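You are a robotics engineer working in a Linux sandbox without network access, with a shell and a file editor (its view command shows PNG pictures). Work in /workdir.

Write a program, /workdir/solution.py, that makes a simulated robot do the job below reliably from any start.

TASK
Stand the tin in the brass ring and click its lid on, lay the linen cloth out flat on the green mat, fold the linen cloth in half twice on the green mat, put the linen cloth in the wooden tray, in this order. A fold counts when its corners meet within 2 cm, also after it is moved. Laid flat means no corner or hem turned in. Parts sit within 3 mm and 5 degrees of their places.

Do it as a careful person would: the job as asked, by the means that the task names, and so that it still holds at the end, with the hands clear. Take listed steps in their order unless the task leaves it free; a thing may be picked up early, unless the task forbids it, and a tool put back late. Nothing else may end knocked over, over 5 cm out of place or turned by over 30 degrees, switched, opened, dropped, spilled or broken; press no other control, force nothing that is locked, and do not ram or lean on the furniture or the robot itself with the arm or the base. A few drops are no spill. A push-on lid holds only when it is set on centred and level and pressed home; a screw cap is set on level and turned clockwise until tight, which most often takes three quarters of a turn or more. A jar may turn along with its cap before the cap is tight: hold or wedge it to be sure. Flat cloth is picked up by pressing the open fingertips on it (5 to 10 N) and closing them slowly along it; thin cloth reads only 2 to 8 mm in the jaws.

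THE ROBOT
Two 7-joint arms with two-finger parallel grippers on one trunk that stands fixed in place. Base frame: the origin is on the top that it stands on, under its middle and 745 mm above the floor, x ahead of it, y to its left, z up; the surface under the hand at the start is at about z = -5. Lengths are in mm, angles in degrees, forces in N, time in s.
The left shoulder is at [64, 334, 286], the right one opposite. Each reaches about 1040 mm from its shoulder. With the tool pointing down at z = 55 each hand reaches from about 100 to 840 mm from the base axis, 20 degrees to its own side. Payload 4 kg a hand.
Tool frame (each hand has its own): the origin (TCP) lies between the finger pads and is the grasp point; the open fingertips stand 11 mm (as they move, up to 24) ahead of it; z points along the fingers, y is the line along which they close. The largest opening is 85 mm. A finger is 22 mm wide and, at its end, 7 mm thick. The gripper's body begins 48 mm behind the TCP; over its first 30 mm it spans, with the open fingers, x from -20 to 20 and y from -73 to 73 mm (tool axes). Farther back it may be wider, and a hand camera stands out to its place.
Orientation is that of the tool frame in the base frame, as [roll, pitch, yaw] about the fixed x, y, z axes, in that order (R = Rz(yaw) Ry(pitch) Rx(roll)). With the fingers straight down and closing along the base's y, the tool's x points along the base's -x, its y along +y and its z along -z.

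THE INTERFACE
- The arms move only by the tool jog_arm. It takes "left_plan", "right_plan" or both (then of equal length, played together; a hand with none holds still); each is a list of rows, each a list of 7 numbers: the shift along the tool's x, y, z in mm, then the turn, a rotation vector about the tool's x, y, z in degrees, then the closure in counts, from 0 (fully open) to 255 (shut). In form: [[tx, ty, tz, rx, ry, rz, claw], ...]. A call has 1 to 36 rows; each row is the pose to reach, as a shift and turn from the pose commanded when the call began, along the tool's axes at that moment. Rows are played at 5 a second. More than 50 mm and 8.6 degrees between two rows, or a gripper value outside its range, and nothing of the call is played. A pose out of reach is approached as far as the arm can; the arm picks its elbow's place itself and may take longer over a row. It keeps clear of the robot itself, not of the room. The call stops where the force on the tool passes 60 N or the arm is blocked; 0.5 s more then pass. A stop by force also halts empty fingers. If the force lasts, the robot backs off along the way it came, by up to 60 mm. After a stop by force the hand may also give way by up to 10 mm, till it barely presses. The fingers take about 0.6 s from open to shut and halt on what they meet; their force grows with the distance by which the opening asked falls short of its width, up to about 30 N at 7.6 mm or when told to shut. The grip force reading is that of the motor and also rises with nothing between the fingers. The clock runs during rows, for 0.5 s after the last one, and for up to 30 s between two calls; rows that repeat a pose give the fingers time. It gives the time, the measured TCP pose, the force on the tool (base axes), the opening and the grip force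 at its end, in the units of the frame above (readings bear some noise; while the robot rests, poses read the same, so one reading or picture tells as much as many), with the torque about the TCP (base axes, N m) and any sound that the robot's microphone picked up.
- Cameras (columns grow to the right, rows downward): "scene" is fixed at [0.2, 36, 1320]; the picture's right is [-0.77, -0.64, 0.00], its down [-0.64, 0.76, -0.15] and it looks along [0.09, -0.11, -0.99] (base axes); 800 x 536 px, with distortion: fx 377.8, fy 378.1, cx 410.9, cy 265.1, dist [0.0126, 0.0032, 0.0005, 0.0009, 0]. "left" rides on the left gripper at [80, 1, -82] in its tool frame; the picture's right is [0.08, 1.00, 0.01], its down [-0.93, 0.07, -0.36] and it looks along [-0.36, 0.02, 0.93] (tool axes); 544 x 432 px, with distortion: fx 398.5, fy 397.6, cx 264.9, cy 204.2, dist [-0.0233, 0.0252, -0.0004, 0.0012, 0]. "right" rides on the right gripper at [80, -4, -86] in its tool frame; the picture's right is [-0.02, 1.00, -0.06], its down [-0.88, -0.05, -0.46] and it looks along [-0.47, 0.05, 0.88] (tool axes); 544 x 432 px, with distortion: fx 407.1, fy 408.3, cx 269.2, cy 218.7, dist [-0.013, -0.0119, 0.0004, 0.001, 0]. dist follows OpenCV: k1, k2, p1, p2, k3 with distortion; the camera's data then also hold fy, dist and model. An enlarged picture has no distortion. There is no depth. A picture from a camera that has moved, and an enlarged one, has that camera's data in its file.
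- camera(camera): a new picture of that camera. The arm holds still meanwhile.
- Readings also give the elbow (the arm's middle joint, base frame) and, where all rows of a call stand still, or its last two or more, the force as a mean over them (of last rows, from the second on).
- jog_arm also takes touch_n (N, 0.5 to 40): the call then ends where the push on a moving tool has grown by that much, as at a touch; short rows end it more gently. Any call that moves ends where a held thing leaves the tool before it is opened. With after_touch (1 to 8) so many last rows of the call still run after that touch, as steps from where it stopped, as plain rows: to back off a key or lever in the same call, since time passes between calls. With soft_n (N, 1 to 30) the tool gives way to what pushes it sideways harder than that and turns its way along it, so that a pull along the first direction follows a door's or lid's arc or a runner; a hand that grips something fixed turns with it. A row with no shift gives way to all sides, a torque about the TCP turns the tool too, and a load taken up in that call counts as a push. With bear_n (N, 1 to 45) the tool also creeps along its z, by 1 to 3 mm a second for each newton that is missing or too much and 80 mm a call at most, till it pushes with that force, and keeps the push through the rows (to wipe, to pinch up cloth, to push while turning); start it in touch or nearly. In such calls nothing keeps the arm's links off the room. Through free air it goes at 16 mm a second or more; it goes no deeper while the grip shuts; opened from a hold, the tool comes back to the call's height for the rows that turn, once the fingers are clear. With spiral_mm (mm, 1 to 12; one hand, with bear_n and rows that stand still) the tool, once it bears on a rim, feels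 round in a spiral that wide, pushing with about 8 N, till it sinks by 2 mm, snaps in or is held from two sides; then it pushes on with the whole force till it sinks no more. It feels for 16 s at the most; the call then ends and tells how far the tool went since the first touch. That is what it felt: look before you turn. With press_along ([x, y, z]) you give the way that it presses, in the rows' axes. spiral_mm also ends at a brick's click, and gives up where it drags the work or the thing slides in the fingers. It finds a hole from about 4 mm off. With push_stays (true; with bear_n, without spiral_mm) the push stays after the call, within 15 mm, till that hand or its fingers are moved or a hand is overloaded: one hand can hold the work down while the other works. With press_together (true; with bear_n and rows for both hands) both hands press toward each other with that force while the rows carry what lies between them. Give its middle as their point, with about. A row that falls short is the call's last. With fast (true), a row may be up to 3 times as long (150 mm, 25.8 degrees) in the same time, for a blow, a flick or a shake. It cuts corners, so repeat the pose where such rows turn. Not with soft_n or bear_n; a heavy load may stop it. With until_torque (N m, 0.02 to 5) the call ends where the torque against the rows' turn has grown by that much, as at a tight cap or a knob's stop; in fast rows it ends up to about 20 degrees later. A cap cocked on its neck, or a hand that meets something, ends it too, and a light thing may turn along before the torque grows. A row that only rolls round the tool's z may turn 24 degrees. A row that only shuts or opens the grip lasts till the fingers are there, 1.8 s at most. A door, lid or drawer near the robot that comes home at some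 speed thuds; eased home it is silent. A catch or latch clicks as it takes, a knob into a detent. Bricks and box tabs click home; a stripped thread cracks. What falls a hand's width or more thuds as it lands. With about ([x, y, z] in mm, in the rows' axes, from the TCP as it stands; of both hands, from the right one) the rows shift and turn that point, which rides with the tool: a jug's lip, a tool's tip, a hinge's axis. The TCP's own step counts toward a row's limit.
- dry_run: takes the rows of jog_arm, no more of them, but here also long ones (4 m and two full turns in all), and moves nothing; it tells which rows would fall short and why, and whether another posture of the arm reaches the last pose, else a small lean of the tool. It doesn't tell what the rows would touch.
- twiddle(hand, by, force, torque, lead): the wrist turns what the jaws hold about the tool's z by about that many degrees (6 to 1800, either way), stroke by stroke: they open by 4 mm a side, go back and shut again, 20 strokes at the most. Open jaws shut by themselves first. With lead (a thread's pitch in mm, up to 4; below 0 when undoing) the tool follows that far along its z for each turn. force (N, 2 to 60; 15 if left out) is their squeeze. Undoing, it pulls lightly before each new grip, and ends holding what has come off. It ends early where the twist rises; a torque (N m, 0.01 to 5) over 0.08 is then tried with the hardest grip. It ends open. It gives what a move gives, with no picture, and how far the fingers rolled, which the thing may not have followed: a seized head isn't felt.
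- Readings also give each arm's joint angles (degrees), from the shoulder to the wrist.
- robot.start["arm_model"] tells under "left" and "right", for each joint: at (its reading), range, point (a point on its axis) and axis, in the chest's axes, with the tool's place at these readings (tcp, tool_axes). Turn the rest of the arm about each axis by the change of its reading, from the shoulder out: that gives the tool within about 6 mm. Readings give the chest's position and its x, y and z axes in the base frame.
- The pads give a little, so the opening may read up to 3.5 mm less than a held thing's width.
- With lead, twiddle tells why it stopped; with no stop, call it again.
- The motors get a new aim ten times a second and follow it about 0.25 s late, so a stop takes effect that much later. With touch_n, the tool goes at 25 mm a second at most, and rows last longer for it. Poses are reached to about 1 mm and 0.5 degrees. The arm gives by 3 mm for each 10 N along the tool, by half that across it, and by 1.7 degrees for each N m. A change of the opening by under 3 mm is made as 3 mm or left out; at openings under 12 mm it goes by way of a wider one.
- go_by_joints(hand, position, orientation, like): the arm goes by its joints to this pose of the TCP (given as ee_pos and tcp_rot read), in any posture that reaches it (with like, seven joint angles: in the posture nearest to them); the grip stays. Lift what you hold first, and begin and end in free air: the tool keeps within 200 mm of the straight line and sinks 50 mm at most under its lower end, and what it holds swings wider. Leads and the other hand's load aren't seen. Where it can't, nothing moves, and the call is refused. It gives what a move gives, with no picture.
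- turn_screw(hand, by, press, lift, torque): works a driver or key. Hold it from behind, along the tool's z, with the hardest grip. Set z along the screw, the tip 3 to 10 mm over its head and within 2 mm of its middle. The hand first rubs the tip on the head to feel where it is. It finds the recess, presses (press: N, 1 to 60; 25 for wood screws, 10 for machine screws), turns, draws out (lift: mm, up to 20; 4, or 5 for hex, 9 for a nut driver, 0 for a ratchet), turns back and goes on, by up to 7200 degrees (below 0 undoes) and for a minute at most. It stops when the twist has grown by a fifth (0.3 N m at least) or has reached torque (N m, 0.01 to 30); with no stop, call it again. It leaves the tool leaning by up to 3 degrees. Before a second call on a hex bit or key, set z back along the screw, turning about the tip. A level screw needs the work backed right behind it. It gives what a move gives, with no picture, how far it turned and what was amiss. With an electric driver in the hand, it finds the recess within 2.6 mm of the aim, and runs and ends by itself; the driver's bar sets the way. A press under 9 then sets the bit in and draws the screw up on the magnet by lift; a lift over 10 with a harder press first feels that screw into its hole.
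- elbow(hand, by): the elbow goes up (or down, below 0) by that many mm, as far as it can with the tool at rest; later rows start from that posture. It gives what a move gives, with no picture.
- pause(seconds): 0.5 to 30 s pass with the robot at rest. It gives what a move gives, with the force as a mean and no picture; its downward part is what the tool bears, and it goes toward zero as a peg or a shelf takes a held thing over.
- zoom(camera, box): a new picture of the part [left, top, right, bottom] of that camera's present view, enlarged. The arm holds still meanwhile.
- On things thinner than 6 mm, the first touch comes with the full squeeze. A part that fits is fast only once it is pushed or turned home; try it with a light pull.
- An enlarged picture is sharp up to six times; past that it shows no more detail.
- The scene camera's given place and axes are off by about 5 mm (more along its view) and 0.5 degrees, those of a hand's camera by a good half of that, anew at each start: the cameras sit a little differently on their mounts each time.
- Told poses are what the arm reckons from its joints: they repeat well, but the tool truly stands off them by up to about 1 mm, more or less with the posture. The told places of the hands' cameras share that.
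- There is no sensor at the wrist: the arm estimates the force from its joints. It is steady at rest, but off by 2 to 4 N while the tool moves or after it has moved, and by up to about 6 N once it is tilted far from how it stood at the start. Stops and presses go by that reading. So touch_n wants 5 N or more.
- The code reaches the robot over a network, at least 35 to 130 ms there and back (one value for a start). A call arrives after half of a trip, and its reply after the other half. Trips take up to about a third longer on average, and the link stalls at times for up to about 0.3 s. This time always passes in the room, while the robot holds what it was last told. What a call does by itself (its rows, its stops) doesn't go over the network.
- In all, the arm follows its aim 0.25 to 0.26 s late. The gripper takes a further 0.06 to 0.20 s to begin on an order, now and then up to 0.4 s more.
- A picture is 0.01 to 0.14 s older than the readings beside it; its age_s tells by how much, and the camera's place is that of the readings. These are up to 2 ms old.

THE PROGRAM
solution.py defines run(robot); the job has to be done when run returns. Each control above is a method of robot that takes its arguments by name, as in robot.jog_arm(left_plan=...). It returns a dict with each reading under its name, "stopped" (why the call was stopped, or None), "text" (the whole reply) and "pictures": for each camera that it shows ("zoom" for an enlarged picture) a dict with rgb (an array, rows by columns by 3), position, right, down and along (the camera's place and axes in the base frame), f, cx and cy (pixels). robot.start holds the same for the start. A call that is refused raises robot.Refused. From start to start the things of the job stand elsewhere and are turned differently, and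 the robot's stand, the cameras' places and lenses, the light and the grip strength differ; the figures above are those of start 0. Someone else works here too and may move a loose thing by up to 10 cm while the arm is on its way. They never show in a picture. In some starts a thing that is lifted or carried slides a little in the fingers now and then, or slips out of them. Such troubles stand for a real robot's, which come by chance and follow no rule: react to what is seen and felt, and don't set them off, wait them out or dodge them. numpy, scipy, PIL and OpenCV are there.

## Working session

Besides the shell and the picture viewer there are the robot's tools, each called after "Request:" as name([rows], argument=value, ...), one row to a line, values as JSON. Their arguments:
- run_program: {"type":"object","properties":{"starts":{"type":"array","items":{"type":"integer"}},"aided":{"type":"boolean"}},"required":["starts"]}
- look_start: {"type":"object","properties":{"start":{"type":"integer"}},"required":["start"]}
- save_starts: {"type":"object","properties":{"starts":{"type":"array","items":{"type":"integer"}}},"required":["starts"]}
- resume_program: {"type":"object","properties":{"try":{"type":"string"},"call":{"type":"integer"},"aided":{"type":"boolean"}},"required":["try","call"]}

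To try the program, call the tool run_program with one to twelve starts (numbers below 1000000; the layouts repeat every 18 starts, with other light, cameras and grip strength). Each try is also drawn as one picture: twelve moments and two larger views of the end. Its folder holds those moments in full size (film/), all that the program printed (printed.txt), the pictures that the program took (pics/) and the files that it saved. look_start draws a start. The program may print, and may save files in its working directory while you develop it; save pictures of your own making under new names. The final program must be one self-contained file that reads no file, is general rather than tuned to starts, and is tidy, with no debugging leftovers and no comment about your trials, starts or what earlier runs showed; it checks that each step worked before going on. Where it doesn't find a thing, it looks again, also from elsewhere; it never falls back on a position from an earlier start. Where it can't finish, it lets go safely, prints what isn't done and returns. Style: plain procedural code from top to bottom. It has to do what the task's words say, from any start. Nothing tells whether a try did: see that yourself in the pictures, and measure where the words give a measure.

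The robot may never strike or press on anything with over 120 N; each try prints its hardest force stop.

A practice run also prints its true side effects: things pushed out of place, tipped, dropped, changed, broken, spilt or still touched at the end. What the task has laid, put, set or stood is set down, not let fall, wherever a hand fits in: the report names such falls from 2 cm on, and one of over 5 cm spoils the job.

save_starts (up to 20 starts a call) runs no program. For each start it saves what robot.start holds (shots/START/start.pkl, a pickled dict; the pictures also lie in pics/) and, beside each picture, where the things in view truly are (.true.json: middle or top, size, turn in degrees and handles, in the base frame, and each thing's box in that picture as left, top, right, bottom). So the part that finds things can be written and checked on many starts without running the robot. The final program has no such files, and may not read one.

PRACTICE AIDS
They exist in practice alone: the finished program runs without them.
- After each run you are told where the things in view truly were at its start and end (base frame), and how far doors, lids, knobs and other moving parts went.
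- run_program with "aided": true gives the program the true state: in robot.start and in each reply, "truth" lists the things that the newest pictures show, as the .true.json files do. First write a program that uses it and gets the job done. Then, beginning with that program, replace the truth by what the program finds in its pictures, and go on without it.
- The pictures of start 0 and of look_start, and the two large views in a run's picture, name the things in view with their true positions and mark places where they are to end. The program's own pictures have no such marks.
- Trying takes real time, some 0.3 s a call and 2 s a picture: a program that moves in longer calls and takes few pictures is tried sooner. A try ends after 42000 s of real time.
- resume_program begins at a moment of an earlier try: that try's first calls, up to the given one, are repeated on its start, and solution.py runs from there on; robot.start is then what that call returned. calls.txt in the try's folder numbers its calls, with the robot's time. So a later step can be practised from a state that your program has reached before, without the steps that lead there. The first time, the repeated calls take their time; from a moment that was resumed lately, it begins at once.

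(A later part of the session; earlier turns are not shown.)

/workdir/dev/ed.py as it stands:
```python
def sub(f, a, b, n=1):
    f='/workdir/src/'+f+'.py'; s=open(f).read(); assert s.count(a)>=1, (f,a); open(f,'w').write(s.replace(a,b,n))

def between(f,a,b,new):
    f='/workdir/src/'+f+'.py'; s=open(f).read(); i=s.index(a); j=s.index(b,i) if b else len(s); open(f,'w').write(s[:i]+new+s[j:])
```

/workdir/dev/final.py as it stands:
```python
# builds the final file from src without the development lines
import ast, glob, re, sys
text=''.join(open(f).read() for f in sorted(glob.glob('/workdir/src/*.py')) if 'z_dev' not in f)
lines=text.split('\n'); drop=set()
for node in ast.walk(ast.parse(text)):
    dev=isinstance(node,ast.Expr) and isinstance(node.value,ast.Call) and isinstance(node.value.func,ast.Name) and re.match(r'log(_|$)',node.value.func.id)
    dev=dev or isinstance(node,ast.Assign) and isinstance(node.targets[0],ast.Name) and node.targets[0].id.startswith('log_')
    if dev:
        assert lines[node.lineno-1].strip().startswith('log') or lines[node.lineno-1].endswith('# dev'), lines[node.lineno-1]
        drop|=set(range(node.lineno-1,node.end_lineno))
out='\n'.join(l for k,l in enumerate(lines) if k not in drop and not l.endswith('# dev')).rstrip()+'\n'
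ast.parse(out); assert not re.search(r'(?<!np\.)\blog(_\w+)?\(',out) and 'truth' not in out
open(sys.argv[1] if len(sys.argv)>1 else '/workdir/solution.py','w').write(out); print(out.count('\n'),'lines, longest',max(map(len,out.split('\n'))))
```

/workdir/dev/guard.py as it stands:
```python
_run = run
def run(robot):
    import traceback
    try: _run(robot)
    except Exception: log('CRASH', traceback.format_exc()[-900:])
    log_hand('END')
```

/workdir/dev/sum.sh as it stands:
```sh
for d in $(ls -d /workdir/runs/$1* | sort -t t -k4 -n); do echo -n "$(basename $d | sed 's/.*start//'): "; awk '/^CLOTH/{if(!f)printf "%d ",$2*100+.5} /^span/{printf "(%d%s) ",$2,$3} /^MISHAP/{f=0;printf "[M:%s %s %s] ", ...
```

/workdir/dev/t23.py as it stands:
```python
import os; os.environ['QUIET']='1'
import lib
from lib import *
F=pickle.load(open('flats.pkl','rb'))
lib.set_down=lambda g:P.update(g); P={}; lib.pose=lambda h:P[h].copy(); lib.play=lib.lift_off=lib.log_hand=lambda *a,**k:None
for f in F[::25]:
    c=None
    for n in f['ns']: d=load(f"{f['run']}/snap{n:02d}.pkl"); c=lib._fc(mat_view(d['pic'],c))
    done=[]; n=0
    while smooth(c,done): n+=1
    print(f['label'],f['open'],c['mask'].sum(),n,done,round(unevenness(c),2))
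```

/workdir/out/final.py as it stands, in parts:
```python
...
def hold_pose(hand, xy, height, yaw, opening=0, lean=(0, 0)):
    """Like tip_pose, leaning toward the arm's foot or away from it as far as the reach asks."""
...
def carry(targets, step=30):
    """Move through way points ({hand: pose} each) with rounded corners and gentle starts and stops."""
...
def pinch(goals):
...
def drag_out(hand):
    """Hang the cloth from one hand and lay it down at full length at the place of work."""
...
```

```bash
cd /workdir/dev && cat > e42.py <<'EOF'
from ed import sub, between
sub('e_cloth', """            pinch({'right': min(poses, key=lambda q: abs(q[3] - 220))})
            return drag_out('right')
""", """            grip = min(poses, key=lambda q: abs(q[3] - 220))
            pinch({'right': grip})
            carry([{'right': hold_pose('right', *point, grip[3])} for point in ((xy, 60), ((xy + middle) / 2, 330))], 38)
            return drag_out('right')
""")
sub('e_cloth', "take it by the end that is nearest to the place of work and draw it there.", "lift it clear of its neighbours by one end and lay it down at the place of work.")
EOF
python3 e42.py; cd ..; cat src/*.py dev/guard.py > solution.py; cd dev; cat lib.py | head -30; python3 t23.py 2>&1 | tail -5; python3 final.py /tmp/final.py; df -h /workdir | tail -1
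```

```text
import os,glob,json,sys
os.environ['OFFLINE']='1'
sys.path.insert(0,'/workdir/dev')
from mont import montage
for _f in sorted(glob.glob('/workdir/src/*.py')): exec(compile(open(_f).read(),_f,'exec'))
def things(st):
    return sum([json.load(open(f'/workdir/shots/{st%18}/pics/000_{c}.true.json'))['things'] for c in('scene','left','right')],[])+[dict(name='green mat',top=[240,153,-4],size=[960,680],yaw=102)]
def thing(st,name,key='centre'): return [t for t in things(st) if t['name']==name and key in t][0]
def load(f):
    d=pickle.load(open(f,'rb')); S.update(d['S']); pic=d['pic']
    for k in ('position','right','down','along'): pic[k]=np.asarray(pic[k],float)
    if 'pose' not in pic and d.get('cam')=='right':
        S['reply']=d['last']; S['claw']={'left':0,'right':0}; pic['pose']=pose('right')
    d['start']=int(f.split('start')[1].split('/')[0]); d['label']=f.split('start')[1].replace('/snap',' ')[:-4]
    return d
def snaps(pat,tags=None):
    for f in sorted(glob.glob(f'/workdir/runs/{pat}/snap*.pkl')):
        d=load(f)
        if tags is None or d['tag'] in tags.split(','): yield d
def bgr(view): return np.uint8(np.clip(np.exp(view['colour'])-8,0,255))[...,::-1].copy()
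_fc=find_cloth
def find_cloth(pic,middle=None): return _fc(pic if middle is None else mat_view(pic))
116 36 0.95 111154 4 [[6, 1], [4, 1], [2, 7], [0, 5], [2, 5], [0, 3]] 2.74
123 34 0.99 114127 0 [] 0.47
125 56 0.93 106800 2 [[2, 5], [0, 5], [2, 7], [6, 3], [6, 1]] 2.5
132 73 0.95 111899 7 [[4, 1], [0, 3], [6, 1], [2, 7], [6, 3], 'square', 'square', 'square'] 3.02
142 61 0.94 108270 6 [[0, 3], [6, 3], [2, 5], [4, 1], [0, 5], [4, 7], [2, 7]] 2.38
1833 lines, longest 131
/dev/vda        252G   14G   68G  17% /
```

Request:
run_program(starts=[234,235,236,237,238,239,242,244,249,250,246,243], aided=true)

```text
start 234: the program ran to its end; ended at 573 s after 244 calls; force stops 0; side effects: none; picture: runs/101_start234/film.png
truly, at the start (base frame, mm): wooden tray middle [666.0, -292.0, 7.0], turned 144.0 degrees; wax tin middle [653.0, -318.0, 16.0], turned 144.0 degrees; tin lid middle [590.0, -261.0, 7.0], turned 144.0 degrees; linen cloth middle [444.0, -433.0, 14.0], its own corners [[457.0, -403.0, -5.0], [445.0, -303.0, 8.0], [365.0, -499.0, -5.0], [478.0, -511.0, -5.0]], 28% lying open; green mat top [101.0, -75.0, -5.0], turned 139.0 degrees; wooden tray top [635.0, -269.0, 1.0], turned 144.0 degrees; spring quoin middle [606.0, -728.0, 12.0], turned 87.0 degrees; metal furniture bar middle [660.0, -664.0, 6.0], turned 141.0 degrees; wooden reglet middle [666.0, -614.0, 6.0], turned 139.0 degrees; letter i block middle [655.0, -537.0, 6.0], turned 164.0 degrees; star block middle [728.0, -530.0, 6.0], turned 172.0 degrees
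truly, at the end (base frame, mm): wooden tray middle [667.0, -292.0, 7.0], turned 144.0 degrees; wax tin middle [741.0, -370.0, 16.0], turned 144.0 degrees; tin lid middle [741.0, -370.0, 27.0], turned 144.0 degrees; linen cloth middle [640.0, -261.0, 4.0], its own corners [[623.0, -149.0, 4.0], [628.0, -149.0, 2.0], [621.0, -148.0, 1.0], [627.0, -152.0, 5.0]], 26% lying open; green mat top [101.0, -75.0, -5.0], turned 139.0 degrees; wooden tray top [636.0, -269.0, 1.0], turned 144.0 degrees; letter i block middle [655.0, -537.0, 6.0], turned 164.0 degrees; wooden reglet middle [666.0, -614.0, 6.0], turned 139.0 degrees; star block middle [728.0, -530.0, 6.0], turned 172.0 degrees; metal furniture bar middle [660.0, -664.0, 6.0], turned 141.0 degrees; spring quoin middle [606.0, -728.0, 12.0], turned 87.0 degrees; letter b block middle [808.0, -588.0, 6.0], turned 155.0 degrees

start 235: the program ran to its end; ended at 1012 s after 416 calls; force stops 0; side effects: none; picture: runs/101_start235/film.png
truly, at the start (base frame, mm): wooden tray middle [588.0, -295.0, 5.0], turned 134.0 degrees; wax tin middle [569.0, -322.0, 15.0], turned 134.0 degrees; tin lid middle [515.0, -250.0, 5.0], turned 134.0 degrees; linen cloth middle [436.0, -510.0, 15.0], its own corners [[452.0, -484.0, -7.0], [451.0, -386.0, -3.0], [346.0, -565.0, -7.0], [467.0, -601.0, 3.0]], 27% lying open; green mat top [59.0, -36.0, -7.0], turned 134.0 degrees; wooden tray top [559.0, -265.0, -1.0], turned 134.0 degrees; spring quoin middle [434.0, -676.0, 10.0], turned 157.0 degrees
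truly, at the end (base frame, mm): wooden tray middle [588.0, -295.0, 5.0], turned 134.0 degrees; wax tin middle [653.0, -393.0, 15.0], turned 133.0 degrees; tin lid middle [653.0, -393.0, 27.0], turned 133.0 degrees; linen cloth middle [560.0, -260.0, 1.0], its own corners [[572.0, -149.0, 0.0], [568.0, -150.0, 0.0], [575.0, -157.0, 7.0], [570.0, -146.0, 6.0]], 26% lying open; green mat top [59.0, -36.0, -7.0], turned 134.0 degrees; wooden tray top [560.0, -266.0, -1.0], turned 134.0 degrees; letter i block middle [555.0, -537.0, 4.0], turned 110.0 degrees; metal furniture bar middle [499.0, -657.0, 3.0], turned 127.0 degrees; star block middle [653.0, -540.0, 3.0], turned 112.0 degrees; wooden reglet middle [590.0, -638.0, 3.0], turned 151.0 degrees; spring quoin middle [434.0, -676.0, 10.0], turned 157.0 degrees; type chase middle [703.0, -791.0, 5.0], turned 146.0 degrees

start 236: the program ran to its end; ended at 1124 s after 455 calls; force stops 0; side effects: none; picture: runs/101_start236/film.png
truly, at the start (base frame, mm): wooden tray middle [629.0, -328.0, 6.0], turned 125.0 degrees; wax tin middle [607.0, -351.0, 16.0], turned 125.0 degrees; tin lid middle [564.0, -272.0, 6.0], turned 125.0 degrees; linen cloth middle [491.0, -532.0, 14.0], its own corners [[518.0, -520.0, -6.0], [517.0, -413.0, 9.0], [377.0, -573.0, -6.0], [513.0, -598.0, -6.0]], 25% lying open; green mat top [139.0, -99.0, -7.0], turned 132.0 degrees; wooden tray top [606.0, -294.0, 0.0], turned 125.0 degrees; letter i block middle [626.0, -632.0, 4.0], turned 113.0 degrees; metal furniture bar middle [547.0, -702.0, 4.0], turned 148.0 degrees; star block middle [717.0, -612.0, 5.0], turned 105.0 degrees
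truly, at the end (base frame, mm): wooden tray middle [631.0, -327.0, 6.0], turned 125.0 degrees; wax tin middle [680.0, -434.0, 16.0], turned 128.0 degrees; tin lid middle [680.0, -434.0, 28.0], turned 125.0 degrees; linen cloth middle [617.0, -289.0, 2.0], its own corners [[635.0, -178.0, 0.0], [637.0, -187.0, 12.0], [630.0, -176.0, 2.0], [639.0, -179.0, 1.0]], 26% lying open; green mat top [139.0, -99.0, -7.0], turned 132.0 degrees; wooden tray top [607.0, -293.0, 0.0], turned 125.0 degrees; letter i block middle [626.0, -632.0, 4.0], turned 113.0 degrees; metal furniture bar middle [547.0, -702.0, 4.0], turned 148.0 degrees; star block middle [717.0, -612.0, 5.0], turned 105.0 degrees; wooden reglet middle [659.0, -722.0, 3.0], turned 111.0 degrees; spring quoin middle [534.0, -799.0, 11.0], turned 86.0 degrees; letter b block middle [749.0, -675.0, 5.0], turned 112.0 degrees

start 237: the program ran to its end; ended at 939 s after 382 calls; force stops 0; side effects: none; picture: runs/101_start237/film.png
truly, at the start (base frame, mm): wooden tray middle [683.0, -161.0, 8.0], turned 149.0 degrees; wax tin middle [672.0, -189.0, 17.0], turned 149.0 degrees; tin lid middle [604.0, -136.0, 8.0], turned 149.0 degrees; linen cloth middle [493.0, -361.0, 17.0], its own corners [[508.0, -340.0, -4.0], [500.0, -236.0, 10.0], [395.0, -400.0, -4.0], [558.0, -458.0, -4.0]], 27% lying open; green mat top [123.0, -26.0, -4.0], turned 145.0 degrees; wooden tray top [650.0, -141.0, 2.0], turned 149.0 degrees; letter i block middle [726.0, -385.0, 7.0], turned 137.0 degrees; wooden reglet middle [724.0, -490.0, 5.0], turned 164.0 degrees; spring quoin middle [674.0, -645.0, 13.0], turned 141.0 degrees; star block middle [781.0, -446.0, 7.0], turned 145.0 degrees;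 metal furniture bar middle [745.0, -566.0, 6.0], turned 147.0 degrees
truly, at the end (base frame, mm): wooden tray middle [683.0, -160.0, 8.0], turned 149.0 degrees; tin lid middle [764.0, -234.0, 29.0], turned 147.0 degrees; linen cloth middle [650.0, -133.0, 5.0], its own corners [[640.0, -32.0, 6.0], [628.0, -22.0, 2.0], [630.0, -21.0, 3.0], [625.0, -21.0, 3.0]], 25% lying open; green mat top [123.0, -26.0, -4.0], turned 145.0 degrees; wooden tray top [650.0, -140.0, 2.0], turned 149.0 degrees; letter i block middle [726.0, -385.0, 7.0], turned 137.0 degrees; wooden reglet middle [724.0, -490.0, 5.0], turned 164.0 degrees; star block middle [781.0, -446.0, 7.0], turned 145.0 degrees; metal furniture bar middle [745.0, -566.0, 6.0], turned 147.0 degrees; spring quoin middle [674.0, -645.0, 13.0], turned 141.0 degrees; letter b block middle [867.0, -473.0, 7.0], turned 119.0 degrees

start 238: the program ran to its end; ended at 1484 s after 609 calls; force stops 0; side effects: none; picture: runs/101_start238/film.png
truly, at the start (base frame, mm): wooden tray middle [644.0, -445.0, 6.0], turned 128.0 degrees; wax tin middle [623.0, -469.0, 16.0], turned 128.0 degrees; tin lid middle [576.0, -392.0, 6.0], turned 128.0 degrees; linen cloth middle [450.0, -635.0, 16.0], its own corners [[475.0, -615.0, -6.0], [486.0, -520.0, 1.0], [343.0, -680.0, -6.0], [489.0, -713.0, -6.0]], 25% lying open; green mat top [128.0, -130.0, -6.0], turned 129.0 degrees; wooden tray top [619.0, -413.0, 0.0], turned 128.0 degrees; letter i block middle [558.0, -634.0, 5.0], turned 102.0 degrees; metal furniture bar middle [517.0, -777.0, 4.0], turned 118.0 degrees; spring quoin middle [460.0, -862.0, 10.0], turned 130.0 degrees; star block middle [663.0, -690.0, 4.0], turned 137.0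 degrees; wooden reglet middle [627.0, -798.0, 4.0], turned 130.0 degrees
truly, at the end (base frame, mm): wooden tray middle [644.0, -445.0, 6.0], turned 128.0 degrees; wax tin middle [699.0, -548.0, 16.0], turned 128.0 degrees; tin lid middle [699.0, -548.0, 28.0], turned 128.0 degrees; linen cloth middle [627.0, -407.0, 4.0], its own corners [[637.0, -297.0, 11.0], [646.0, -304.0, 14.0], [639.0, -296.0, 3.0], [645.0, -294.0, 7.0]], 25% lying open; green mat top [128.0, -130.0, -6.0], turned 129.0 degrees; wooden tray top [619.0, -413.0, 0.0], turned 128.0 degrees; letter i block middle [558.0, -634.0, 5.0], turned 102.0 degrees; star block middle [663.0, -690.0, 4.0], turned 137.0 degrees; metal furniture bar middle [517.0, -777.0, 4.0], turned 118.0 degrees; wooden reglet middle [627.0, -798.0, 4.0], turned 130.0 degrees; spring quoin middle [460.0, -862.0, 10.0], turned 130.0 degrees; letter b block middle [721.0, -819.0, 5.0], turned 104.0 degrees

start 239: the program ran to its end; ended at 3606 s after 1432 calls; force stops 0; side effects: none; picture: runs/101_start239/film.png
truly, at the start (base frame, mm): wooden tray middle [606.0, -463.0, 4.0], turned 131.0 degrees; wax tin middle [588.0, -484.0, 12.0], turned 131.0 degrees; tin lid middle [543.0, -418.0, 4.0], turned 131.0 degrees; linen cloth middle [386.0, -656.0, 11.0], its own corners [[420.0, -635.0, -7.0], [411.0, -532.0, 19.0], [271.0, -677.0, -7.0], [414.0, -756.0, -7.0]], 27% lying open; green mat top [107.0, -165.0, -7.0], turned 130.0 degrees; wooden tray top [583.0, -436.0, -1.0], turned 131.0 degrees; letter i block middle [561.0, -643.0, 5.0], turned 159.0 degrees; wooden reglet middle [545.0, -733.0, 3.0], turned 156.0 degrees; star block middle [664.0, -702.0, 5.0], turned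 172.0 degrees
truly, at the end (base frame, mm): wooden tray middle [606.0, -463.0, 4.0], turned 131.0 degrees; tin lid middle [657.0, -550.0, 23.0], turned 131.0 degrees; linen cloth middle [303.0, -213.0, -1.0], its own corners [[323.0, -321.0, 21.0], [464.0, -287.0, 24.0], [348.0, -3.0, -5.0], [160.0, -124.0, 5.0]], 66% lying open; green mat top [107.0, -165.0, -7.0], turned 130.0 degrees; wooden tray top [583.0, -436.0, -1.0], turned 131.0 degrees; letter i block middle [561.0, -643.0, 5.0], turned 159.0 degrees

start 242: the program ran to its end; ended at 1313 s after 538 calls; force stops 0; side effects: none; picture: runs/101_start242/film.png
truly, at the start (base frame, mm): wooden tray middle [542.0, -462.0, 7.0], turned 127.0 degrees; wax tin middle [521.0, -484.0, 16.0], turned 127.0 degrees; tin lid middle [478.0, -411.0, 7.0], turned 127.0 degrees; linen cloth middle [301.0, -586.0, 16.0], its own corners [[329.0, -569.0, -4.0], [347.0, -467.0, 3.0], [199.0, -608.0, -4.0], [257.0, -715.0, -4.0]], 31% lying open; green mat top [81.0, -131.0, -5.0], turned 123.0 degrees; wooden tray top [518.0, -432.0, 2.0], turned 127.0 degrees; letter i block middle [512.0, -685.0, 6.0], turned 83.0 degrees
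truly, at the end (base frame, mm): wooden tray middle [542.0, -462.0, 7.0], turned 127.0 degrees; wax tin middle [592.0, -561.0, 16.0], turned 127.0 degrees; tin lid middle [592.0, -561.0, 28.0], turned 127.0 degrees; linen cloth middle [521.0, -421.0, 3.0], its own corners [[547.0, -318.0, 5.0], [548.0, -312.0, 4.0], [548.0, -317.0, 3.0], [547.0, -315.0, 2.0]], 25% lying open; green mat top [81.0, -131.0, -5.0], turned 123.0 degrees; wooden tray top [519.0, -432.0, 2.0], turned 127.0 degrees; letter i block middle [512.0, -685.0, 6.0], turned 83.0 degrees; star block middle [597.0, -746.0, 8.0], turned 101.0 degrees; wooden reglet middle [528.0, -824.0, 6.0], turned 87.0 degrees; metal furniture bar middle [440.0, -854.0, 5.0], turned 121.0 degrees; letter b block middle [624.0, -810.0, 7.0], turned 102.0 degrees; spring quoin middle [370.0, -851.0, 12.0], turned 109.0 degrees

start 244: the program ran to its end; ended at 3646 s after 1556 calls; force stops 0; side effects: none; picture: runs/101_start244/film.png
truly, at the start (base frame, mm): wooden tray middle [495.0, -425.0, 12.0], turned 128.0 degrees; wax tin middle [474.0, -448.0, 21.0], turned 128.0 degrees; tin lid middle [428.0, -372.0, 12.0], turned 128.0 degrees; linen cloth middle [252.0, -601.0, 22.0], its own corners [[280.0, -612.0, 0.0], [328.0, -510.0, 14.0], [151.0, -623.0, 0.0], [274.0, -681.0, 0.0]], 23% lying open; green mat top [24.0, -88.0, -1.0], turned 123.0 degrees; wooden tray top [471.0, -393.0, 6.0], turned 128.0 degrees; letter i block middle [406.0, -661.0, 11.0], turned 155.0 degrees; star block middle [502.0, -705.0, 11.0], turned 101.0 degrees; wooden reglet middle [387.0, -721.0, 9.0], turned 147.0 degrees; spring quoin middle [308.0, -780.0, 17.0], turned 109.0 degrees;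 letter b block middle [507.0, -820.0, 12.0], turned 145.0 degrees; metal furniture bar middle [406.0, -821.0, 9.0], turned 116.0 degrees
truly, at the end (base frame, mm): wooden tray middle [495.0, -425.0, 12.0], turned 128.0 degrees; wax tin middle [548.0, -526.0, 21.0], turned 128.0 degrees; tin lid middle [548.0, -526.0, 33.0], turned 128.0 degrees; linen cloth middle [240.0, -173.0, 4.0], its own corners [[186.0, -376.0, 0.0], [65.0, -141.0, 4.0], [229.0, 18.0, 1.0], [413.0, -253.0, 0.0]], 77% lying open; green mat top [24.0, -88.0, -1.0], turned 123.0 degrees; wooden tray top [471.0, -393.0, 6.0], turned 128.0 degrees

start 249: the program ran to its end; ended at 1227 s after 512 calls; force stops 0; side effects: none; picture: runs/101_start249/film.png
truly, at the start (base frame, mm): wooden tray middle [689.0, -278.0, 6.0], turned 140.0 degrees; wax tin middle [674.0, -304.0, 15.0], turned 140.0 degrees; tin lid middle [615.0, -241.0, 6.0], turned 140.0 degrees; linen cloth middle [447.0, -466.0, 15.0], its own corners [[473.0, -452.0, -5.0], [467.0, -355.0, -5.0], [338.0, -500.0, -5.0], [482.0, -579.0, -5.0]], 28% lying open; green mat top [127.0, -68.0, -6.0], turned 138.0 degrees; wooden tray top [660.0, -253.0, 0.0], turned 140.0 degrees; letter i block middle [668.0, -491.0, 6.0], turned 109.0 degrees
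truly, at the end (base frame, mm): wooden tray middle [690.0, -278.0, 6.0], turned 140.0 degrees; wax tin middle [759.0, -363.0, 15.0], turned 140.0 degrees; tin lid middle [759.0, -363.0, 27.0], turned 139.0 degrees; linen cloth middle [666.0, -244.0, 5.0], its own corners [[658.0, -133.0, 2.0], [657.0, -133.0, 1.0], [656.0, -140.0, 9.0], [651.0, -137.0, 13.0]], 25% lying open; green mat top [127.0, -68.0, -6.0], turned 138.0 degrees; wooden tray top [660.0, -253.0, 0.0], turned 140.0 degrees; letter i block middle [668.0, -491.0, 6.0], turned 109.0 degrees; wooden reglet middle [663.0, -578.0, 5.0], turned 124.0 degrees; star block middle [744.0, -535.0, 5.0], turned 113.0 degrees; spring quoin middle [591.0, -729.0, 10.0], turned 157.0 degrees; metal furniture bar middle [677.0, -705.0, 4.0], turned 110.0 degrees; letter b block middle [824.0, -578.0, 5.0], turned 149.0 degrees

start 250: the program ran to its end; ended at 861 s after 365 calls; force stops 0; side effects: none; picture: runs/101_start250/film.png
truly, at the start (base frame, mm): wooden tray middle [658.0, -556.0, 3.0], turned 125.0 degrees; wax tin middle [636.0, -577.0, 12.0], turned 125.0 degrees; tin lid middle [595.0, -501.0, 3.0], turned 125.0 degrees; linen cloth middle [443.0, -681.0, 11.0], its own corners [[457.0, -765.0, -7.0], [475.0, -554.0, -9.0], [439.0, -618.0, -9.0], [463.0, -734.0, -9.0]], 25% lying open; wooden tray top [636.0, -524.0, -3.0], turned 125.0 degrees; letter i block middle [528.0, -686.0, 2.0], turned 136.0 degrees
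truly, at the end (base frame, mm): wooden tray middle [658.0, -556.0, 3.0], turned 125.0 degrees; wax tin middle [703.0, -657.0, 12.0], turned 124.0 degrees; tin lid middle [703.0, -657.0, 24.0], turned 118.0 degrees; linen cloth middle [640.0, -520.0, 2.0], its own corners [[672.0, -411.0, 3.0], [665.0, -412.0, -2.0], [673.0, -418.0, 8.0], [665.0, -412.0, 11.0]], 25% lying open; green mat top [127.0, -156.0, -9.0], turned 125.0 degrees; wooden tray top [636.0, -524.0, -3.0], turned 125.0 degrees; letter i block middle [530.0, -679.0, 2.0], turned 123.0 degrees; star block middle [592.0, -784.0, 3.0], turned 109.0 degrees; wooden reglet middle [553.0, -828.0, 0.0], turned 112.0 degrees; metal furniture bar middle [493.0, -852.0, 1.0], turned 120.0 degrees; spring quoin middle [408.0, -848.0, 8.0], turned 72.0 degrees; letter b block middle [661.0, -817.0, 2.0], turned 145.0 degrees

start 246: the program ran to its end; ended at 2970 s after 1195 calls; force stops 0; side effects: linen is still touched; picture: runs/101_start246/film.png
truly, at the start (base frame, mm): wooden tray middle [540.0, -444.0, 5.0], turned 124.0 degrees; wax tin middle [518.0, -465.0, 14.0], turned 124.0 degrees; tin lid middle [478.0, -388.0, 5.0], turned 124.0 degrees; linen cloth middle [331.0, -637.0, 13.0], its own corners [[353.0, -601.0, -6.0], [351.0, -508.0, 10.0], [254.0, -707.0, 6.0], [360.0, -739.0, -6.0]], 28% lying open; green mat top [35.0, -116.0, -7.0], turned 128.0 degrees; wooden tray top [518.0, -412.0, -1.0], turned 124.0 degrees; letter i block middle [470.0, -654.0, 5.0], turned 130.0 degrees; star block middle [573.0, -693.0, 6.0], turned 163.0 degrees; metal furniture bar middle [431.0, -726.0, 3.0], turned 118.0 degrees; wooden reglet middle [504.0, -770.0,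 3.0], turned 115.0 degrees; letter b block middle [584.0, -816.0, 5.0], turned 138.0 degrees; spring quoin middle [419.0, -870.0, 10.0], turned 138.0 degrees
truly, at the end (base frame, mm): wooden tray middle [550.0, -438.0, 5.0], turned 122.0 degrees; wax tin middle [591.0, -540.0, 14.0], turned 126.0 degrees; tin lid middle [591.0, -540.0, 26.0], turned 122.0 degrees; linen cloth middle [258.0, -28.0, 220.0], its own corners [[211.0, -41.0, 130.0], [232.0, -53.0, 376.0], [271.0, 26.0, 144.0], [264.0, -3.0, 31.0]], 12% lying open; green mat top [35.0, -116.0, -7.0], turned 128.0 degrees; wooden tray top [529.0, -405.0, -1.0], turned 122.0 degrees
truly, parts that move: third window handle turns from 0 (shut) to 90 (open) degrees: 0 at the start, 0 to 0 on the way, 0 at the end

start 243: the program ran to its end; ended at 934 s after 398 calls; force stops 0; side effects: none; picture: runs/101_start243/film.png
truly, at the start (base frame, mm): wooden tray middle [582.0, -451.0, 11.0], turned 124.0 degrees; wax tin middle [560.0, -472.0, 20.0], turned 124.0 degrees; tin lid middle [521.0, -396.0, 11.0], turned 124.0 degrees; linen cloth middle [359.0, -578.0, 18.0], its own corners [[376.0, -556.0, -1.0], [399.0, -478.0, -1.0], [245.0, -593.0, -1.0], [384.0, -677.0, -1.0]], 26% lying open; green mat top [123.0, -92.0, -1.0], turned 121.0 degrees; wooden tray top [561.0, -419.0, 5.0], turned 124.0 degrees; letter i block middle [476.0, -680.0, 10.0], turned 83.0 degrees; star block middle [549.0, -692.0, 10.0], turned 92.0 degrees; wooden reglet middle [507.0, -782.0, 10.0], turned 116.0 degrees; metal furniture bar middle [422.0, -813.0, 10.0], turned 107.0 degrees; letter b block middle [625.0, -787.0, 10.0], turned 94.0 degrees
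truly, at the end (base frame, mm): wooden tray middle [583.0, -450.0, 11.0], turned 124.0 degrees; wax tin middle [627.0, -551.0, 20.0], turned 123.0 degrees; tin lid middle [627.0, -551.0, 32.0], turned 124.0 degrees; linen cloth middle [568.0, -415.0, 8.0], its own corners [[589.0, -306.0, 7.0], [592.0, -306.0, 6.0], [589.0, -304.0, 5.0], [591.0, -307.0, 8.0]], 26% lying open; green mat top [123.0, -92.0, -1.0], turned 121.0 degrees; wooden tray top [561.0, -419.0, 5.0], turned 124.0 degrees; letter i block middle [476.0, -680.0, 10.0], turned 83.0 degrees; star block middle [549.0, -692.0, 10.0], turned 92.0 degrees; wooden reglet middle [507.0, -782.0, 10.0], turned 116.0 degrees; metal furniture bar middle [422.0, -813.0, 10.0], turned 107.0 degrees; letter b block middle [625.0, -787.0, 10.0], turned 94.0 degrees; spring quoin middle [363.0, -858.0, 17.0], turned 81.0 degrees
```

```bash
cd /workdir; cp -r src src_101; sh dev/sum.sh 101
```

```text
234: tin lid  28 F 35 (228g) 77 (306O) 79 PB 99 FOLD1 {[-4 1] w4 b4 G15} FOLD2 {[0 -6 2 3] w3 b5 G9} {stripes [30.5 59.7 90.3] [0 1 0]} {stands 1.11 G9} {[2 0] w2 b5 G15} TRAY {[-6 0 1 -3] w3 b4 G8} {stripes [27.8 56.9 87.1] [0 0 0]} {stands 0.69 G8} t=572 rt=832
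235: tin lid  27 F 39 (251g) 63 (282I) 95 s95 s! s96 q97 s! (286g) 92 s! s! s94 s95 s97 (311I) 100 PB 100 FOLD1 {[1 -2] w3 b3 G7} FOLD2 {[2 2 -1 1] w2 b3 G12} {stripes [19.5 49.8 79.5] [9 8 5]} {stands 3 G12} {[-1 3] w2 b2 G11} TRAY {[-1 -0 -6 -2] w2 b2 G12} {stripes [19.3 49.3 78] [10 8 6]} {stands 2.72 G12} t=1011 rt=1546
236: tin spiral lid  25 F 25 F 42 (356g) 48 (217g) 53 (223g) 53 (253g) 72 (277O) 70 PB 87 s87 s88 s88 s88 s89 (312I) 99 s98 s99 FOLD1 {[2 0] w3 b7 G6} FOLD2 {[4 -5 -1 4] w2 b3 G16} {stripes [28.5 58.5 88.2] [0 0 0]} {stands 2.7 G16} {[-0 1] w2 b3 G21} TRAY {[-1 -4 -3 4] w6 b7 G16} {stripes [29.2 57.4 86.1] [0 0 0]} {stands 0.46 G16} t=1124 rt=1812
237: tin lid  27 F 36 (254g) 44 (223g) 64 (231g) 72 (269g) 88 s98 s98 s98 (304I) 98 s98 s98 q99 FOLD1 {[1 0] w4 b2 G7} FOLD2 {[1 -1 -2 2] w2 b4 G13} {stripes [31.5 61.4 91.5] [9 7 5]} {stands 0.58 G13} {[-1 1] w1 b3 G16} TRAY {[-3 -1 -12 0] w3 b2 G19} {stripes [37.2 66 93] [0 2 2]} {stands -0.96 G19} t=939 rt=1510
238: tin lid  25 F 29 (325g) 35 (303g) 41 (170g) 60 (257g) 73 (306O) 77 PB 95 s96 s97 s96 q97 FOLD1 {[-8 -4] w12 b0 G9} [M:folded cloth's meet] 48 PI 47 (279g) 52 (302I) 61 (308I) 61 (245g) 91 s93 s93 s95 s95 s95 s95 (303O) 81 PB 97 FOLD1 {[-4 -1] w5 b1 G12} FOLD2 {[4 -2 2 5] w3 b5 G19} {stripes [17.6 47.5 75.8] [10 9 9]} {stands 6.58 G19} {[2 1] w3 b5 G21} TRAY {[-2 0 1 3] w3 b4 G15} {stripes [17.3 47.2 75.7] [8 7 6]} {stands 4.05 G15} t=1483 rt=2257
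239: tin lid  27 F 59 (300g) 54 (311O) 83 PB 91 s91 s90 s92 s92 s92 s! (320I) 94 s94 PB 95 s94 q95 (312I) 94 PB 95 s96 s! s96 s97 s96 PI 85 s95 q97 (317O) 80 PB 97 s96 s! s! s97 s96 FOLD1 {[1 -2] w4 b2 G19} FOLD2 {[4 7 8 10] w13 b13 G26} [M:folded cloth's meet] 26 (173g) 83 (395g) 48 SLIP [M:move with stopped] 31 (311g) 48 (294O) 79 PB 89 s89 s90 s! s91 s91 s92 s! q93 FOLD1 {[1 -1] w4 b4 G17} [M:end of edge] 48 PI 47 (290g) 32 (308g) 95 FOLD1 {[-2 1] w2 b4 G7} FOLD2 {[5 4 0 7] w5 b4 G27} {stripes [33 60.8 89.9] [1 4 5]} {stands 8.56 G27} [M:corner of up] 25 [M:fingers got cloth] 25 (157g) 69 (305O) 73 PB 89 (305O) 75 PB 92 (304I) 81 (266g) 89 s90 s! s94 s94 s94 s! s! s94 q97 q98 FOLD1 {[-1 3] w7 b4 G20} FOLD2 {[2 3 0 9] w2 b6 G29} [M:folded cloth's meet] 25 (175g) 72 (300O) 78 PB 94 s94 s! s! s94 s! s95 (305I) 98 q98 FOLD1 {[-5 1] w4 b2 G14} FOLD2 {[8 0 4 5] w8 b7 G13} [M:folded cloth's meet] 26 (164g) 20 (148g) 46 (274g) 66 << RuntimeError('dev time limit')>> <<RuntimeError: dev time limit>> t=3606 rt=5402
242: tin lid  31 F 31 (265g) 66 (304O) 74 PB 95 s95 s88 (305O) 77 PB 97 s! s92 s! s! s91 s91 s92 q! [M:cloth slipped hand] 41 (250g) 49 (290g) 76 (309I) 79 (244g) 79 (257g) 83 (301O) 80 PB 99 FOLD1 {[-1 0] w2 b2 G7} FOLD2 {[-4 -4 0 2] w2 b3 G6} {stripes [26.6 58.3 85.3] [0 6 6]} {stands 3.21 G6} {[-0 -4] w1 b2 G7} TRAY {[-4 -3 -6 -8] w2 b2 G6} {stripes [24.5 55.1 83.4] [3 6 5]} {stands 0.71 G6} t=1313 rt=2036
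243: tin lid  26 F 36 (341g) 46 (220g) 51 (391g) 37 (293g) 79 (304I) 88 (307O) 80 PB 99 s98 s98 q98 FOLD1 {[-2 -1] w2 b4 G7} FOLD2 {[-3 -5 0 3] w2 b3 G6} {stripes [24.2 53.6 83.7] [0 0 0]} {stands 0.04 G6} {[-0 -1] w1 b2 G6} TRAY {[-4 -1 -1 -4] w2 b3 G5} {stripes [24.1 53.2 82.4] [0 0 0]} {stands -0.84 G5} t=934 rt=1584
244: tin lid  23 F 29 (196g) 47 (309g) 70 (309O) 77 PB 93 s! s! s93 s! s! (306I) 95 PB 94 s! s94 s! s! s! s! (297g) 84 s! s! s! s! s! q81 (310O) 77 PB 94 s! s! s! s! q94 q95 q97 FOLD1 {[-11 -6] w10 b4 G9} [M:folded cloth's meet] 47 PI 46 OOR (272g) 31 (322g) 47 (291g) 46 (308g) 35 (304g) 34 (286g) 37 (282g) 71 (312O) 71 PB 89 s89 s! s! s! s! s! s! (313I) 89 PB 90 s90 s! s! s! s! s90 s90 (287g) 89 s! s! s! s! s91 s! s! q92 q92 (309O) 79 PB 93 s! s! s! s! q93 FOLD1 {[-4 4] w6 b7 G14} FOLD2 {[5 1 2 10] w12 b11 G25} [M:folded cloth's meet] 26 (155g) 41 REF OOR OOR OOR [M:fingers got cloth] 41 REF OOR OOR [M:fingers got cloth] 41 REF OOR OOR OOR OOR OOR OOR OOR OOR OOR [M:fingers got cloth] REF 41 REF OOR OOR [M:fingers got cloth] 41 SH 31 (243g) 87 s89 s! s90 s91 s! s! s! s! (291O) 76 PB 93 s94 s! s94 s! s! s! (299g) 78 (308O) 79 PB 96 s95 s! s! s! s! q98 q98 q97 SLIP [M:move with stopped] 48 (317g) 73 (311g) 81 (270g) 88 s90 s! s! s90 s! s! s! s! (293O) 78 PB 93 s94 s! s! s! s! s! s! q94 (278I) 94 s! s! s! s! s! s! q95 FOLD1 {[-10 -0] w3 b2 G8} FOLD2 {[6 1 3 11] w4 b5 G18} [M:folded cloth's meet] 25 (155g) 61 (304O) 71 PB ! << RuntimeError('dev time limit')>> <<RuntimeError: dev time limit>> t=3646 rt=5400
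246: tin spiral lid  28 F 29 (248g) 59 [M:cloth slipped hand] 33 SLIP [M:cloth was hand] 27 [M:fingers got cloth] 29 (249g) 66 (305O) 75 PB 96 s96 s! s96 s! (308I) 98 q98 FOLD1 {[-4 1] w2 b3 G8} FOLD2 {[2 -10 0 5] w3 b4 G12} [M:folded cloth's meet] 26 [M:cloth slipped hand] 30 (308g) 48 (330g) 52 (288O) 71 (306I) 98 s98 s98 s98 s! s98 s! (310I) 98 s98 s98 q100 FOLD1 {[-3 -2] w2 b3 G9} FOLD2 {[-5 -5 -0 3] w2 b3 G11} {stripes [17.1 45.9 75.7] [5 1 0]} {stands 2.47 G11} {[0 -4] w2 b2 G24} TRAY {[-3 -1 -2 -6] w2 b3 G7} {stripes [19.4 46.6 77] [35 2 2]} [M:top layer short] 26 F [M:fingers got cloth] 26 F 35 (211g) 65 (256g) 66 (272g) 49 (268g) 41 (239g) 74 (307O) 79 PB 100 s! s100 s! s99 s96 s! s96 q97 FOLD1 {[-2 -2] w2 b3 G16} FOLD2 {[4 -3 -1 3] w2 b5 G23} {stripes [34.9 61.8 86.6] [4 3 0]} {stands -1.8 G23} {[1 2] w1 b3 G27} TRAY {[-3 -94 9 24] w41 b12 G110} [M:folded cloth's meet] 16 F 21 SH 25 F 34 (292g) 31 (303g) 51 (259g) 54 (225g) 50 (182g) 62 (247g) 66 SLIP [M:move with stopped] << RuntimeError('dev time limit')>> <<RuntimeError: dev time limit>> t=2970 rt=5413
249: tin lid  28 F 23 SLIP [M:cloth was hand] 32 (229g) 25 (253g) 50 (282O) 66 (285O) 62 PB 89 s91 s92 s93 s94 s92 s94 s93 q95 q95 q95 (307I) 96 s97 q99 FOLD1 {[1 2] w3 b6 G12} FOLD2 {[5 -0 -4 4] w3 b5 G16} {stripes [25.5 53.8 83.7] [0 0 0]} {stands 7.67 G16} {[-4 4] w1 b4 G17} TRAY {[-4 -5 -2 3] w4 b6 G14} {stripes [20.1 48.5 78.5] [6 4 3]} {stands 6.85 G14} t=1226 rt=1868
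250: tin lid  25 F 51 (272g) 73 (303O) 74 PB 89 s89 s! s92 s! s! q93 q93 q93 (307I) 97 s97 FOLD1 {[-3 -1] w5 b3 G12} FOLD2 REF {[1 1 2 1] w3 b5 G18} {stripes [15 43.8 74] [11 12 10]} {stands 7.03 G18} {[2 1] w3 b5 G20} OOR OOR TRAY {[-1 -4 -3 0] w5 b5 G14} {stripes [15.6 44 73.8] [8 10 7]} {stands 7.58 G14} t=860 rt=1183
```

```bash
cd /workdir && grep -nE "TRAY|snap|stripes|MISHAP|taken|hung|in tray" runs/101_start246/log.txt | grep -A12 -B8 TRAY | cut -c1-220; cat dev/t56.py
```

```text
392:  snap 56 cloth call 654 t 1618.7
397:  snap 57 cloth call 656 t 1623.4
406:taken l t 1649.5 rt 2829 call 664 [405.6, 20.2, 6.5, 141.5, -33.3, -60.0, 255.0] F [-0.9, -4.5, 4.9] w 3.7 31.5 J [5, 71, -3, 92, -61, 74, 83]
407:taken r t 1649.5 rt 2829 call 664 [461.0, -103.0, 22.2, 127.5, -20.2, -16.0, 255.0] F [0.6, 3.1, 3.8] w 4.8 31.3 J [32, 58, 2, 73, 2, 74, -84]
410:hung l t 1653.9 rt 2853 call 667 [394.4, -101.0, 204.6, 132.9, -4.3, -32.2, 255.0] F [1.5, -6.4, 1.3] w 2.8 31.5 J [40, 28, 6, 100, -46, 46, 42]
411:hung r t 1653.9 rt 2853 call 667 [452.2, -224.3, 189.4, 127.9, -0.2, 0.6, 255.0] F [0.0, 3.7, -0.5] w 3.7 31.5 J [15, 21, 1, 104, -1, 55, -66]
413:in tray l t 1664.1 rt 2920 call 671 [559.8, -304.7, 36.8, 126.7, -8.2, -32.0, 255.0] F [0.2, -5.2, 6.4] w 3.2 32.0 J [42, 78, 6, 25, -39, 65, 25]
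414:in tray r t 1664.1 rt 2920 call 671 [611.0, -430.7, 37.4, 121.8, 0.2, -0.3, 255.0] F [-0.8, 1.9, 11.9] w 4.4 31.9 J [-6, 50, 8, 82, -8, 48, -42]
416:TRAY
417:  snap 58 bay call 679 t 1680.8
421:NOTE stripes [19.4, 46.6, 77.0] [35.0, 2.0, 2.0]
422:MISHAP the top layer of the cloth falls short
425:  snap 59 cloth call 681 t 1684.8
427:  snap 60 heap call 683 t 1689.6
428:  snap 61 heap call 685 t 1696.5
429:  snap 62 heap call 687 t 1701.0
434:MISHAP the fingers got no cloth
437:  snap 63 cloth call 697 t 1719.4
439:  snap 64 heap call 699 t 1724.3
440:  snap 65 heap call 701 t 1727.4
445:  snap 66 cloth call 714 t 1760.6
--
592:  snap 82 cloth call 975 t 2410.8
597:  snap 83 cloth call 977 t 2415.6
606:taken l t 2441.9 rt 4241 call 985 [398.7, 29.7, 6.5, 141.7, -33.0, -60.1, 255.0] F [-1.1, -4.8, 6.3] w 3.2 31.4 J [4, 71, -2, 94, -61, 73, 84]
607:taken r t 2441.9 rt 4241 call 985 [458.6, -95.8, 21.2, 127.7, -20.7, -15.6, 255.0] F [1.1, 1.8, 3.2] w 12.0 31.2 J [32, 58, 1, 72, 1, 75, -84]
610:hung l t 2446.3 rt 4257 call 988 [387.5, -92.8, 201.4, 132.3, -4.6, -31.7, 255.0] F [1.0, -3.2, 0.7] w 2.8 31.5 J [40, 27, 5, 102, -46, 45, 43]
611:hung r t 2446.3 rt 4257 call 988 [448.5, -217.3, 188.6, 127.5, 0.1, -0.2, 255.0] F [1.2, 0.8, -0.1] w 11.3 28.5 J [17, 20, 2, 105, 0, 55, -68]
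613:in tray l t 2456.4 rt 4294 call 991 [557.2, -304.2, 34.1, 126.8, -8.5, -32.1, 255.0] F [-1.9, -4.1, 7.6] w 3.2 32.1 J [42, 78, 6, 26, -39, 65, 26]
614:in tray r t 2456.4 rt 4294 call 991 [609.0, -433.6, 31.2, 121.9, -0.1, -0.3, 255.0] F [0.3, 0.2, 5.7] w 11.3 28.3 J [-6, 51, 8, 82, -8, 48, -42]
616:TRAY
617:  snap 84 bay call 999 t 2472.9
621:MISHAP the folded cloth's corners do not meet
624:  snap 85 cloth call 1001 t 2476.9
626:  snap 86 heap call 1003 t 2481.8
627:  snap 87 heap call 1005 t 2484.8
632:  snap 88 cloth call 1018 t 2520.1
638:  snap 89 cloth call 1032 t 2556.6
641:  snap 90 heap call 1034 t 2561.5
642:  snap 91 heap call 1036 t 2566.8
647:  snap 92 cloth call 1049 t 2602.7
657:  snap 93 cloth call 1076 t 2662.9
667:  snap 94 cloth call 1105 t 2722.9
# cloth views with the pair chosen after each
import os; os.environ['QUIET']='1'
from lib import *
import re
r=glob.glob('/workdir/runs/'+sys.argv[1])[0]; lo,hi=int(sys.argv[2]),int(sys.argv[3]); cols=int(sys.argv[4]); W=int(sys.argv[5])
acts={}; n=0
for l in open(r+'/log.txt'):
    if l.startswith('  snap'): n=int(l.split()[1])
    elif l.startswith(('pair','smooth','square','shake','pull ','span','MISHAP')): acts.setdefault(n,[]).append(l.strip())
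ims=[]
for n in sorted(acts):
    if not lo<=n<=hi: continue
    if len(sys.argv)>6 and not any(a.startswith(('pair','shake')) for a in acts[n]): continue
    d=load(f'{r}/snap{n:02d}.pkl')
    t=np.linspace(-290,290,W); U,V=np.meshgrid(t,t[:int(W*.85)])
    xy=spot(S['work'],-170)+U[...,None]*S['u']+V[...,None]*S['v']
    c,seen=sample(d['pic'],xy,S['z0']+2); im=np.uint8(np.clip(np.exp(c)-8,0,255)*seen[...,None])[...,::-1].copy()
    px=lambda p:(int((p[0]+290)/580*W),int((p[1]+170+290)/580*W))
    T=truth('linen cloth')
    if T:
        for p in T['own_corners']: cv2.circle(im,px(uv(p)),3,(255,0,0),-1)
    txt=''
    for a in acts[n]:
        pts=[eval(x) for x in re.findall(r'\[-?\d+, -?\d+\]',a)]
        if a.startswith('pair'): cv2.circle(im,px(pts[0]),7,(0,0,255),1); cv2.circle(im,px(pts[1]),7,(0,255,255),1)
        elif a.startswith('span'): txt+=' %d%s'%(float(a.split()[1]),a.split()[2])
        else: txt+=' '+a[:2]
    cv2.putText(im,'%d %s%s'%(n,T['lies_open'] if T else '',txt),(3,12),0,.42,(0,0,255),1); ims.append(im)
montage(ims,cols,'/workdir/out/m1.png'); print(len(ims))
```

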